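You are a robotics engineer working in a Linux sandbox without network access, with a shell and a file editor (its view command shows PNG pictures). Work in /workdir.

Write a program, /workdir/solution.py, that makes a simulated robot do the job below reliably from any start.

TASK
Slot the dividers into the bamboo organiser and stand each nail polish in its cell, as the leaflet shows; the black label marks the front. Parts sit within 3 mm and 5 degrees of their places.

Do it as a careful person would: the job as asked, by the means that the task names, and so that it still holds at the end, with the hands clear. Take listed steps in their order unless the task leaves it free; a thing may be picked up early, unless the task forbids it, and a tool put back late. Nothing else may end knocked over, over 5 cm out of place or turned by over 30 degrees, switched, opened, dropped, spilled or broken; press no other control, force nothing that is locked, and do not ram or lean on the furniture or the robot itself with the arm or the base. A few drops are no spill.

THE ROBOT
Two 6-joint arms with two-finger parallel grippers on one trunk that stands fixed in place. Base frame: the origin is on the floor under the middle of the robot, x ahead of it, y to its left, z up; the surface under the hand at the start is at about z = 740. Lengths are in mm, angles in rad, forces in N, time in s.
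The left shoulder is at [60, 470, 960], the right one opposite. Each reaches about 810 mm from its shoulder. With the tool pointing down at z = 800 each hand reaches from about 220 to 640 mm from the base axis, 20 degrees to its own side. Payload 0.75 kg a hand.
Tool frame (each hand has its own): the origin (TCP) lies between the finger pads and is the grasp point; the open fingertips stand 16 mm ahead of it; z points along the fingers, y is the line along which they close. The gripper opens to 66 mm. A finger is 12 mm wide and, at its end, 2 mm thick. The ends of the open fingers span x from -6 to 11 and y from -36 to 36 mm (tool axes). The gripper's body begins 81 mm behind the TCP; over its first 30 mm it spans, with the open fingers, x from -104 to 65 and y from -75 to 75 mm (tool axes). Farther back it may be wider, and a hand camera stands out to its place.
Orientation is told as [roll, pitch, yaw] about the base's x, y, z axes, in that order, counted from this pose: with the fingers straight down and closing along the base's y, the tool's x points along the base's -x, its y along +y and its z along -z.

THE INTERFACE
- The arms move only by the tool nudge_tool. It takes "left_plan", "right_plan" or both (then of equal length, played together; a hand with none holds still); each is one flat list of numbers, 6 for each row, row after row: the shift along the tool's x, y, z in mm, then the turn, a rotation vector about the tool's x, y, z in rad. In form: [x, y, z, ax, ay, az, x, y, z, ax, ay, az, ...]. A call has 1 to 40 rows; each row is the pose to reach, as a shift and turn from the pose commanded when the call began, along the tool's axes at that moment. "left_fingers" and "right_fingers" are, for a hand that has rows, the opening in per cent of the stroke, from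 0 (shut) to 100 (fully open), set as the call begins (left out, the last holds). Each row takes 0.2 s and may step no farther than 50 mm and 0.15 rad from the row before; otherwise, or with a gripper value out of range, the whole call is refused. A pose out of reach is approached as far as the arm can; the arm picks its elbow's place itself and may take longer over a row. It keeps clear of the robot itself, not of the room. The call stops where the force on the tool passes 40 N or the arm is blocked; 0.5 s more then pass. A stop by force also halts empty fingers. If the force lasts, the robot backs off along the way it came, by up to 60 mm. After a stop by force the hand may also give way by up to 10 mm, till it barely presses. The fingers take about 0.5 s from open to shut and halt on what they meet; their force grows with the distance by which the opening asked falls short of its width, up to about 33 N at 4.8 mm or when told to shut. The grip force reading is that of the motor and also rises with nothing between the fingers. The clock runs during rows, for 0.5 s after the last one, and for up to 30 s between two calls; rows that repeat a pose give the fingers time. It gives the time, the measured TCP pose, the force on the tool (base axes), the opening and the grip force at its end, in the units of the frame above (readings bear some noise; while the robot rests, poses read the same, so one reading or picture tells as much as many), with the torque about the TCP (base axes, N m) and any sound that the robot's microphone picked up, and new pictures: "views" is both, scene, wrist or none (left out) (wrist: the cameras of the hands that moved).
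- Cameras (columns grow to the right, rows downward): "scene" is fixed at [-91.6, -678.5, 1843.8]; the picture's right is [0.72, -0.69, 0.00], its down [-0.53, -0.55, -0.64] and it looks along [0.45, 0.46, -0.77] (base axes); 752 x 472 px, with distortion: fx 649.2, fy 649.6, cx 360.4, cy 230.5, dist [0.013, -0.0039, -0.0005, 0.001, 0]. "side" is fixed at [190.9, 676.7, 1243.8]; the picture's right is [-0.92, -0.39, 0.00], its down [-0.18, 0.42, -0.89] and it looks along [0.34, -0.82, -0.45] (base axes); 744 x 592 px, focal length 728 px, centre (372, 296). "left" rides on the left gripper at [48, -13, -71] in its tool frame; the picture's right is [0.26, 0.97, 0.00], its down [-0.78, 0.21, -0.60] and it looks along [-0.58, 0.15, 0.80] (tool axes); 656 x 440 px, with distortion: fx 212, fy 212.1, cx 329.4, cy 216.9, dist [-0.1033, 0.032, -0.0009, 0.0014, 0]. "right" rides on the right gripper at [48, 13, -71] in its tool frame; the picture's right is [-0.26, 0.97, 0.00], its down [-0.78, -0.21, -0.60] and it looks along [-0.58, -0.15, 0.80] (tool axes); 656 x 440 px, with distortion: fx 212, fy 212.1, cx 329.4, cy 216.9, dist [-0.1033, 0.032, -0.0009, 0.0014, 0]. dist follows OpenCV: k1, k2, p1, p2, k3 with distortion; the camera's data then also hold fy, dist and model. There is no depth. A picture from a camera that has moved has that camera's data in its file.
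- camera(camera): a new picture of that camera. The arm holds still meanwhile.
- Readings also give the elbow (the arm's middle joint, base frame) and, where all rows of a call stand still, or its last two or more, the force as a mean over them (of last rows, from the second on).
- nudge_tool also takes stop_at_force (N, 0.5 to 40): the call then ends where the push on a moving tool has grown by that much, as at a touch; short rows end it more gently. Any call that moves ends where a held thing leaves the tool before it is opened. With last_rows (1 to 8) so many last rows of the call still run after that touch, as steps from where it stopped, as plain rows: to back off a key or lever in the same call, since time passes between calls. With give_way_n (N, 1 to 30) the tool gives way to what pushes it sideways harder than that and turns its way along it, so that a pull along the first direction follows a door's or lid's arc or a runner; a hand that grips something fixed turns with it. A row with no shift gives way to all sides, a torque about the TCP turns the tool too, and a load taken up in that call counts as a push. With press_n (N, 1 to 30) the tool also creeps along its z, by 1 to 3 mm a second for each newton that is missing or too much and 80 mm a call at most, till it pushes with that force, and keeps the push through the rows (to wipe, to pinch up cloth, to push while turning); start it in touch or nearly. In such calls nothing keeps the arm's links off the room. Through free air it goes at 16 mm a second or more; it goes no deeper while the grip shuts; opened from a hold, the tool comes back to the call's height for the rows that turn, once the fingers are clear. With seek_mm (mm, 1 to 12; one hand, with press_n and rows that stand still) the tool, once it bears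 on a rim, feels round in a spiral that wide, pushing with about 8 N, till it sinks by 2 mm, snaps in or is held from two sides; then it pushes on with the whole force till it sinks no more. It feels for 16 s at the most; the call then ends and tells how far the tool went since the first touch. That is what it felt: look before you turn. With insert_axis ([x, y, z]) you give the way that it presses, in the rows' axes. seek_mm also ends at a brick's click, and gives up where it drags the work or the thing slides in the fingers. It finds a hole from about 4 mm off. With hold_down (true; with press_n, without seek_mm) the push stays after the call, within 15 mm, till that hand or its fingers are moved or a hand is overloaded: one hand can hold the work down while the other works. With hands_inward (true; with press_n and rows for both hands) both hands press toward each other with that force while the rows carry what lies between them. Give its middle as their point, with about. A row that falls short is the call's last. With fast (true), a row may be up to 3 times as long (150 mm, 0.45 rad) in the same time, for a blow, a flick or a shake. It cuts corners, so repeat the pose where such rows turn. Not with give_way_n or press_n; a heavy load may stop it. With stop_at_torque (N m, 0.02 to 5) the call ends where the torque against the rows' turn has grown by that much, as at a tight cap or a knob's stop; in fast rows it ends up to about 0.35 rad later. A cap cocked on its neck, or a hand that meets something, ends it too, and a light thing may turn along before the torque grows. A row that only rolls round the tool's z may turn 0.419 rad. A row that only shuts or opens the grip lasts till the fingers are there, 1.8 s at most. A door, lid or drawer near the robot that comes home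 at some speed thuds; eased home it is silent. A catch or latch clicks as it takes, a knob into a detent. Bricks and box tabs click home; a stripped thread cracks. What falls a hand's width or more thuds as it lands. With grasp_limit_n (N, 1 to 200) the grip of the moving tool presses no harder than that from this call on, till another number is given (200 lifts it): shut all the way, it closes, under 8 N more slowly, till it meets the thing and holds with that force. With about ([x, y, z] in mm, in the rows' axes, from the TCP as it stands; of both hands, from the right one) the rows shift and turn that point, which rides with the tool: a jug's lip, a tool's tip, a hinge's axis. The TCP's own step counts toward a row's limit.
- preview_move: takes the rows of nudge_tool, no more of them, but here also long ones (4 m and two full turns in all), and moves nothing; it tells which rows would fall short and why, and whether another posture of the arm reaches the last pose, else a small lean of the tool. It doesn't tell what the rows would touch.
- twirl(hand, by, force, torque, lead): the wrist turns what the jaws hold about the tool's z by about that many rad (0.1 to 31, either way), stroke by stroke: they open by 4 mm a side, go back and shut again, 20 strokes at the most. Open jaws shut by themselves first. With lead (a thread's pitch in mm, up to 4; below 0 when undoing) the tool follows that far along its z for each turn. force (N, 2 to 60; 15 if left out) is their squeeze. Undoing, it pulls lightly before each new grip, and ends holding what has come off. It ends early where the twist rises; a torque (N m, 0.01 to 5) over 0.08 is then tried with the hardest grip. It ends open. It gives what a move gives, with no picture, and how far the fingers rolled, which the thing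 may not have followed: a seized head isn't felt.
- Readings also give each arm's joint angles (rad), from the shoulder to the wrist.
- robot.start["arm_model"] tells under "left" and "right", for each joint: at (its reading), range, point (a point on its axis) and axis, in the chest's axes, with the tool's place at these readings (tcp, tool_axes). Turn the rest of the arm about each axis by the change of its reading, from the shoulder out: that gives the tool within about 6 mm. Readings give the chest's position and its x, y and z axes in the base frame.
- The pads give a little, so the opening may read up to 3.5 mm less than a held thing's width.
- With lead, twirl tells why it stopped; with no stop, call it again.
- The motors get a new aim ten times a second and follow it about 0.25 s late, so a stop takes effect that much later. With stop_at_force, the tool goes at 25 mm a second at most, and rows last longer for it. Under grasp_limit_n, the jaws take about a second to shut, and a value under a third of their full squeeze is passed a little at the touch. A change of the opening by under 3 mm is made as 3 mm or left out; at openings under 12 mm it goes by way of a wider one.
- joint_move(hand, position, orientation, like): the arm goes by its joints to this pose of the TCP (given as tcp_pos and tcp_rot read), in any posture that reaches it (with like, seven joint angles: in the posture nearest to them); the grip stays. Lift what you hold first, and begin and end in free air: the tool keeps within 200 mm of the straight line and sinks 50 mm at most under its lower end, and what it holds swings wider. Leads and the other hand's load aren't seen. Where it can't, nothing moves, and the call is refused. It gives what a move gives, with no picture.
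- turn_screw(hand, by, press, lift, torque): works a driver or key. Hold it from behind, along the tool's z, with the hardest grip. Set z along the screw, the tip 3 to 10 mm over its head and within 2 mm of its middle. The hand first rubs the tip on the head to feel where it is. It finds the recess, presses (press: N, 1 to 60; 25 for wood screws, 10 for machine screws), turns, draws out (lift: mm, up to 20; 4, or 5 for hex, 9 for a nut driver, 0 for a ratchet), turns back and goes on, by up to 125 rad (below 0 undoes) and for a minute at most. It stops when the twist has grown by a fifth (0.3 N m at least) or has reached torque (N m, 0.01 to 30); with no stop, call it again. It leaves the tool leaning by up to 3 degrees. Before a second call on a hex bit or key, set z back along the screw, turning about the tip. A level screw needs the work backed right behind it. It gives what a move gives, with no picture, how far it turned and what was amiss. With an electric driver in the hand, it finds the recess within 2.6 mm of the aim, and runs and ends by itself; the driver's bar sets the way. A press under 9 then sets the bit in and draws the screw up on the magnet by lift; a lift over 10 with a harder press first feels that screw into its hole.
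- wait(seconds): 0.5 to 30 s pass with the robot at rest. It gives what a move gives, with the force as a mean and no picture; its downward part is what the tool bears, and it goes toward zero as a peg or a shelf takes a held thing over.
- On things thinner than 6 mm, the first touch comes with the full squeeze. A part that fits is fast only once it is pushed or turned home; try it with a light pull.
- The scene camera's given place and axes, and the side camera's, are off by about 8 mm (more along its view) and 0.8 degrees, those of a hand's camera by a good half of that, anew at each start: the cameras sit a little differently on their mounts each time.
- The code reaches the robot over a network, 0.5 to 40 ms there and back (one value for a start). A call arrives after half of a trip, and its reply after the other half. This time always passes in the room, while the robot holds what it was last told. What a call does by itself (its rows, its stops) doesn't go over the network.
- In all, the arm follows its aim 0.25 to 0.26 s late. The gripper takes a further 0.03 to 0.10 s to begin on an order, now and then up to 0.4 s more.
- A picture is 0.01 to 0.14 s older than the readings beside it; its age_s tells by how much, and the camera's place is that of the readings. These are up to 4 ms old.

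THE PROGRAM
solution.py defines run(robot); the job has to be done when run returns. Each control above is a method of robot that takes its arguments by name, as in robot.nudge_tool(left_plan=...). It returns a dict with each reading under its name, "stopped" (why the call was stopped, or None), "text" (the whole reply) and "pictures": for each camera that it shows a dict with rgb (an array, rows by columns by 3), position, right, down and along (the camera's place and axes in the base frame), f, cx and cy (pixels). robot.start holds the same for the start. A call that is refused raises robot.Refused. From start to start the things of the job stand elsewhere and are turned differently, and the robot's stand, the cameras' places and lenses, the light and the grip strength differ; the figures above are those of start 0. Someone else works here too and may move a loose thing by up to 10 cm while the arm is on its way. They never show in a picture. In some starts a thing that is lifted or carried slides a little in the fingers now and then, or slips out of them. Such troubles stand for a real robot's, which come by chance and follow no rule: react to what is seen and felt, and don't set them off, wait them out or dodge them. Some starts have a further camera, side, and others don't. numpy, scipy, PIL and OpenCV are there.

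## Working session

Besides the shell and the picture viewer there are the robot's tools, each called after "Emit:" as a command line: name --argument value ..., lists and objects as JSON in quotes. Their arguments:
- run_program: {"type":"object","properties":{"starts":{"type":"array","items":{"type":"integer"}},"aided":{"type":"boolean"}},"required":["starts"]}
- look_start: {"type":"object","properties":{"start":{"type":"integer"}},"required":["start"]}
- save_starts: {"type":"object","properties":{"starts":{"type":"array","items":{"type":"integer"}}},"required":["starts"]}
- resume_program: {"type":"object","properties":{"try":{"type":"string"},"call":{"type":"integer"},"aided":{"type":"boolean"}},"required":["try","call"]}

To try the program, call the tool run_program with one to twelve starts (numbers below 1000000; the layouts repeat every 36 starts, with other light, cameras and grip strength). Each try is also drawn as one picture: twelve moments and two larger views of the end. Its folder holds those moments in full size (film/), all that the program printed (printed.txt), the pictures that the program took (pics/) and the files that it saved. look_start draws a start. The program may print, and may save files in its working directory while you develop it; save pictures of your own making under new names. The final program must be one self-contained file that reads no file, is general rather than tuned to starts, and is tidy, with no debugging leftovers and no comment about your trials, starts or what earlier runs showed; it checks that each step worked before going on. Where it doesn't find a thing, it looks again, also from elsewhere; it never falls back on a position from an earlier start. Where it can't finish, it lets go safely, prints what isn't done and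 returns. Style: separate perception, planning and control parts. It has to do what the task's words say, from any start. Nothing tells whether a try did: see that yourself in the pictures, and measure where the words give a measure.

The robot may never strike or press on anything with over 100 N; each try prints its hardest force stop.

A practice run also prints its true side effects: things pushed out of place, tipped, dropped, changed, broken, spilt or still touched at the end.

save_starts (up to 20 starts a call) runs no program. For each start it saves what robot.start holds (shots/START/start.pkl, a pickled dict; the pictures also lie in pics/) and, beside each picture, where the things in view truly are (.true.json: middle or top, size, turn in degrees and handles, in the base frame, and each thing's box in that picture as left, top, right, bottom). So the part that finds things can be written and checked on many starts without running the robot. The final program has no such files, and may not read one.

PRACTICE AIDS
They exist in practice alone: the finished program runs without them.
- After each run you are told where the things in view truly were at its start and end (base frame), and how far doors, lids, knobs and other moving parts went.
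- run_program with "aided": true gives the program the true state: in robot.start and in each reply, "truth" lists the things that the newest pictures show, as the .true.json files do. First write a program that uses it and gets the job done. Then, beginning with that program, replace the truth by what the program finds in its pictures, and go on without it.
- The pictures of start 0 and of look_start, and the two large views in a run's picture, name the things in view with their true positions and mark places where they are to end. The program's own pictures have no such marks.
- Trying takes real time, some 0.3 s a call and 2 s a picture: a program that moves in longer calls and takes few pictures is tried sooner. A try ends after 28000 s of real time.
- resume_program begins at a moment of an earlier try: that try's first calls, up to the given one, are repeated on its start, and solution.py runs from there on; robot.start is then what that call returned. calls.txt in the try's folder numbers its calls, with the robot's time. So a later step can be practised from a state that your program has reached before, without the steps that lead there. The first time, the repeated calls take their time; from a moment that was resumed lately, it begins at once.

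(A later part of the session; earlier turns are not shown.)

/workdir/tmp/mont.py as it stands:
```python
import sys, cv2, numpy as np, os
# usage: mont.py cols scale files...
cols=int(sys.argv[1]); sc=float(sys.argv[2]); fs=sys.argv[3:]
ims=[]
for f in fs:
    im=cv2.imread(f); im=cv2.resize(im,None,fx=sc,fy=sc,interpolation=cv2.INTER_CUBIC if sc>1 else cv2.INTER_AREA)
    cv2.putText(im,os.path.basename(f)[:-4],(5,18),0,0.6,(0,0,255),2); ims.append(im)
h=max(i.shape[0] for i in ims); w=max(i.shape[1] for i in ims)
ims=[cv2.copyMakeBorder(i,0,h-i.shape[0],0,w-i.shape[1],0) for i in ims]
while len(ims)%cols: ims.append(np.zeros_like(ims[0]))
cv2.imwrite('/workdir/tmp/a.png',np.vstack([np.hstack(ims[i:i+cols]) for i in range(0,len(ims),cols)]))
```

View /workdir/tmp/m229.png

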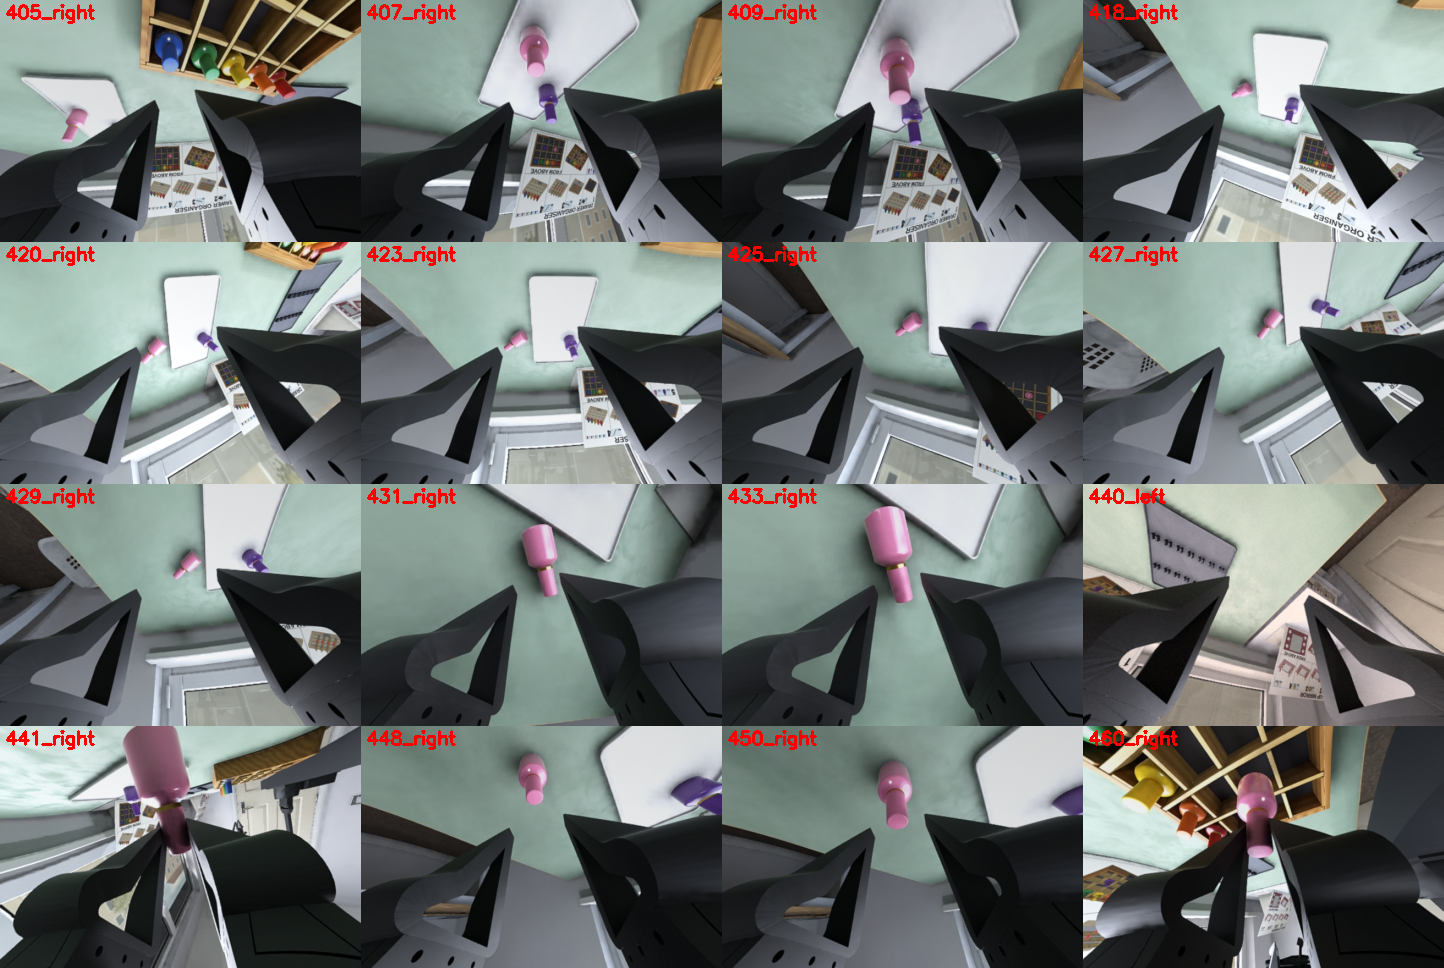

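```bash
cd /workdir/runs/052_start239/pics && python ../../../tmp/mont.py 4 0.55 391_right.png 395_right.png 404_right.png 408_right.png 415_right.png 421_right.png 423_right.png 430_right.png 436_right.png 438_right.png 447_right.png 468_right.png 470_right.png 472_right.png 482_right.png 505_right.png && cp /workdir/tmp/a.png /workdir/tmp/m239.png; for s in 231 232 234 236; do echo $s; ls /workdir/runs/052_start$s/pics | grep -v json | sed 's/.png//; s/_left/L/; s/_right/R/' | tr '\n' ' '; echo; done
```

```text
231
000L 000R 000_scene 000_side 005L 006R 009L 010R 012L 013R 016L 017R 020L 021R 023L 024R 033L 034R 037L 039L 048R 049L 055R 056L 061R 062L 067R 068L 072L 074L 083R 084L 087R 088L 095R 096L 100R 101L 105R 106L 110L 113L 121R 122L 125R 126L 132R 133L 137R 138L 142R 143L 147L 149L 151L 154L 156L 164R 165L 170R 171L 175R 176L 181R 182L 185L 187L 195R 196L 202R 203L 206R 207L 212R 213L 216L 218L 226R 227L 233R 234L 237R 238L 240R 241L 246R 247L 250L 252L 260R 261L 266R 267L 271R 272L 276R 277L 280L 282L 285L 287R 289R 294L 297L 298R 306L 307R 309R 311R 316L 319L 320R 328L 329R 331R 333R 338L 341L 342R 350L 351R 353R 355R 364R 367R 369R 371R 373R 378L 381L 382R 390L 391R 393R 395R 400L 403L 404R 418L 419R 421R 423R 428L 431L 432R 443L 444R 446R 448R 453L 456L 457R 464L 465R 468L 469R 471L 472R 479L 480R 484R 486R 488R 
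232
000L 000R 000_scene 000_side 005L 006R 009L 010R 012L 013R 016L 017R 019L 020R 029L 030R 033L 035L 044R 045L 052R 053L 057R 058L 063R 064L 068L 070L 079R 080L 086R 087L 091R 092L 097R 098L 102L 104L 112R 113L 119R 120L 124R 125L 130R 131L 135L 137L 139L 142L 144L 152R 153L 159R 160L 163R 164L 169R 170L 173L 175L 183R 184L 190R 191L 194R 195L 200R 201L 204L 206L 214R 215L 221R 222L 225R 226L 231R 232L 235L 237L 245R 246L 251R 252L 256R 257L 261R 262L 265L 267L 270L 272R 274R 279L 282L 283R 291L 292R 294R 296R 301L 304L 305R 313L 314R 316R 318R 323L 326L 327R 335L 336R 338R 340R 345L 349L 350R 357L 358R 360R 362R 367L 371L 372R 382L 383R 385R 387R 392L 396L 397R 419L 420R 423R 425R 430L 433L 434R 447L 448R 450R 453R 458L 461L 462R 472L 473R 475R 478R 483L 486L 487R 494L 495R 497L 498R 500L 501R 509L 510R 514R 516R 518R 
234
000L 000R 000_scene 000_side 005L 006R 009L 010R 012L 013R 016L 017R 019L 020R 029L 030R 033L 035L 044R 045L 051R 052L 057R 058L 063R 064L 068L 070L 079R 080L 086R 087L 091R 092L 096R 097L 101L 104L 112R 113L 119R 120L 123R 124L 129R 130L 134L 136L 138L 141L 143L 151R 152L 157R 158L 162R 163L 168R 169L 172L 174L 182R 183L 189R 190L 193R 194L 199R 200L 203L 205L 213R 214L 220R 221L 224R 225L 229R 230L 234L 236L 243R 244L 250R 251L 254R 255L 260R 261L 264L 266L 268L 270R 273R 278L 281L 282R 296L 297R 299R 301R 307L 310L 311R 321L 322R 324R 326R 332L 335L 336R 343L 344R 346R 348R 354L 357L 358R 368L 369R 371R 374R 379L 382L 383R 396L 397R 400R 402R 407L 410L 411R 421L 422R 425R 427R 432L 435L 436R 459L 460R 462R 464R 469L 472L 473R 480L 482R 484L 485R 487L 488R 495L 496R 500R 503R 505R 
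236
000L 000R 000_scene 000_side 005L 006R 009L 010R 012L 013R 016L 017R 020L 021R 023L 024R 033L 034R 037L 039L 048R 049L 056R 057L 061R 062L 067R 068L 073L 075L 084R 085L 091R 092L 096R 097L 102R 103L 107L 109L 117R 118L 124R 125L 129R 130L 133R 134L 138R 139L 143L 145L 148L 150L 152L 160R 161L 165R 166L 171R 172L 176R 177L 181R 182L 184L 187L 194R 195L 201R 202L 205R 206L 211R 212L 215L 217L 225R 226L 229R 230L 236R 237L 240R 241L 245R 246L 250L 252L 260R 261L 266R 267L 270R 271L 276R 277L 280L 282L 284L 287R 289R 294L 297L 298R 309L 310R 312R 314R 319L 322L 323R 334L 335R 337R 339R 345L 348L 349R 356L 357R 359R 361R 367L 370L 371R 378L 379R 381R 383R 388L 391L 392R 400L 401R 403R 405R 410L 413L 414R 431L 432R 434R 436R 442L 445L 446R 456L 457R 459L 460R 462L 463R 471L 472R 476R 478R 480R 
```

View /workdir/tmp/m239.png

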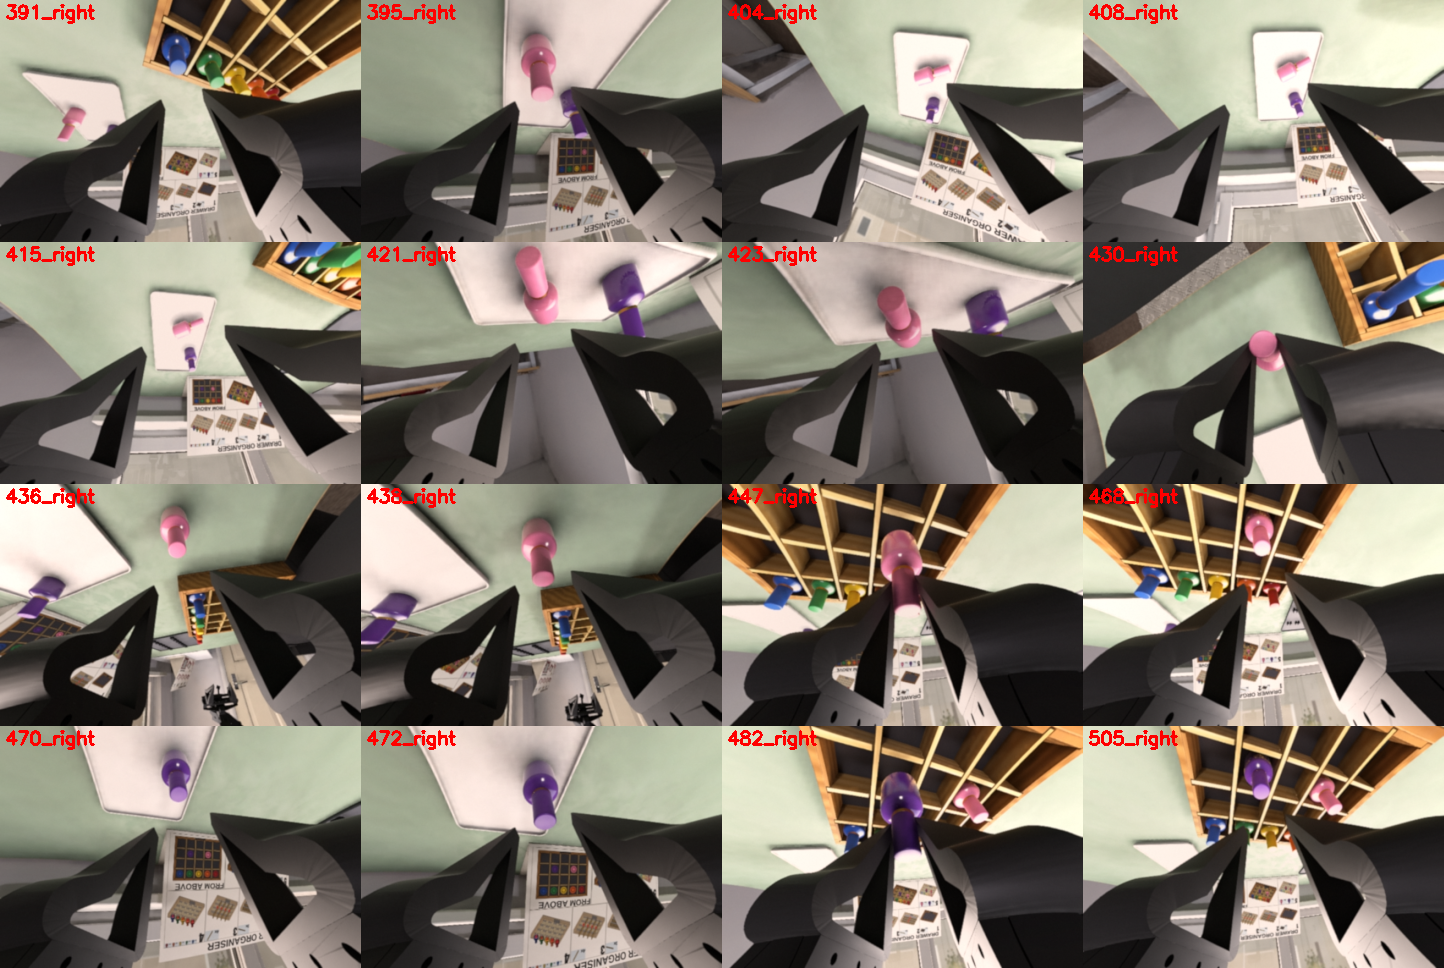

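```bash
cd /workdir/runs && python ../tmp/mont.py 4 0.55 052_start231/pics/{351,353,355,364,367,369,373,382}_right.png 052_start232/pics/{423,434,448,450,453,462,473,475,478,487,495,518}_right.png && cp /workdir/tmp/a.png /workdir/tmp/m231.png
```

```text
(no output)
```

View /workdir/tmp/m231.png

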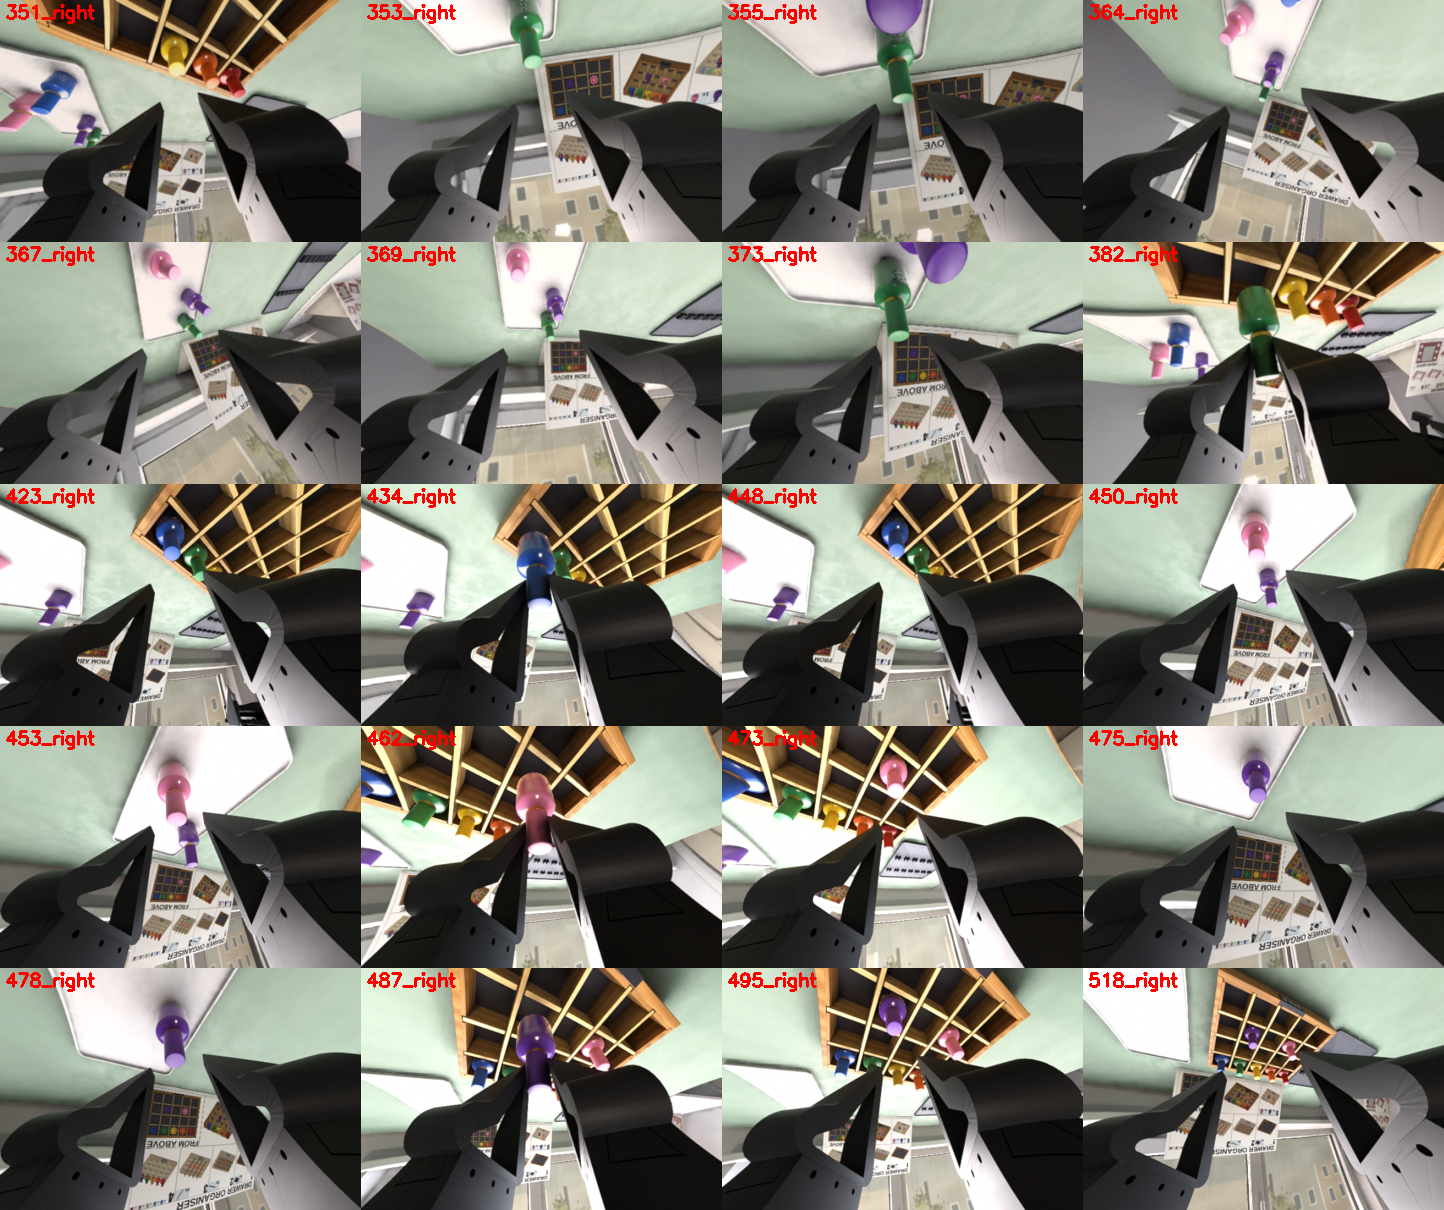

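```bash
cd /workdir && python - <<'E'
import cv2,numpy as np
fs=[('runs/052_start231/pics/353_right.png',(300,40)),('runs/052_start231/pics/355_right.png',(315,90)),('runs/052_start231/pics/373_right.png',(310,90)),('runs/052_start231/pics/382_right.png',(320,140)),
('runs/052_start232/pics/434_right.png',(315,140)),('runs/052_start232/pics/462_right.png',(315,140)),('runs/052_start239/pics/447_right.png',(325,140)),('runs/052_start229/pics/441_right.png',(280,80))]
o=[]
for f,(x,y) in fs:
    im=cv2.imread(f); y=max(y,80)
    o.append(cv2.resize(im[y-80:y+80,x-60:x+60],None,fx=3,fy=3,interpolation=cv2.INTER_CUBIC))
cv2.imwrite('tmp/z.png',np.vstack([np.hstack(o[:4]),np.hstack(o[4:])]))
E
ls shots | head -50 | tr '\n' ' '; ls shots/0 shots/0/pics 2>/dev/null
```

```text
0 1 10 11 12 13 14 15 16 17 18 19 2 20 21 22 23 24 25 26 27 28 29 3 30 31 32 33 34 35 4 5 6 7 8 9 shots/0:
pics
start.pkl

shots/0/pics:
000_left.json
000_left.png
000_left.true.json
000_right.json
000_right.png
000_right.true.json
000_scene.json
000_scene.png
000_scene.true.json
000_side.json
000_side.png
000_side.true.json
```

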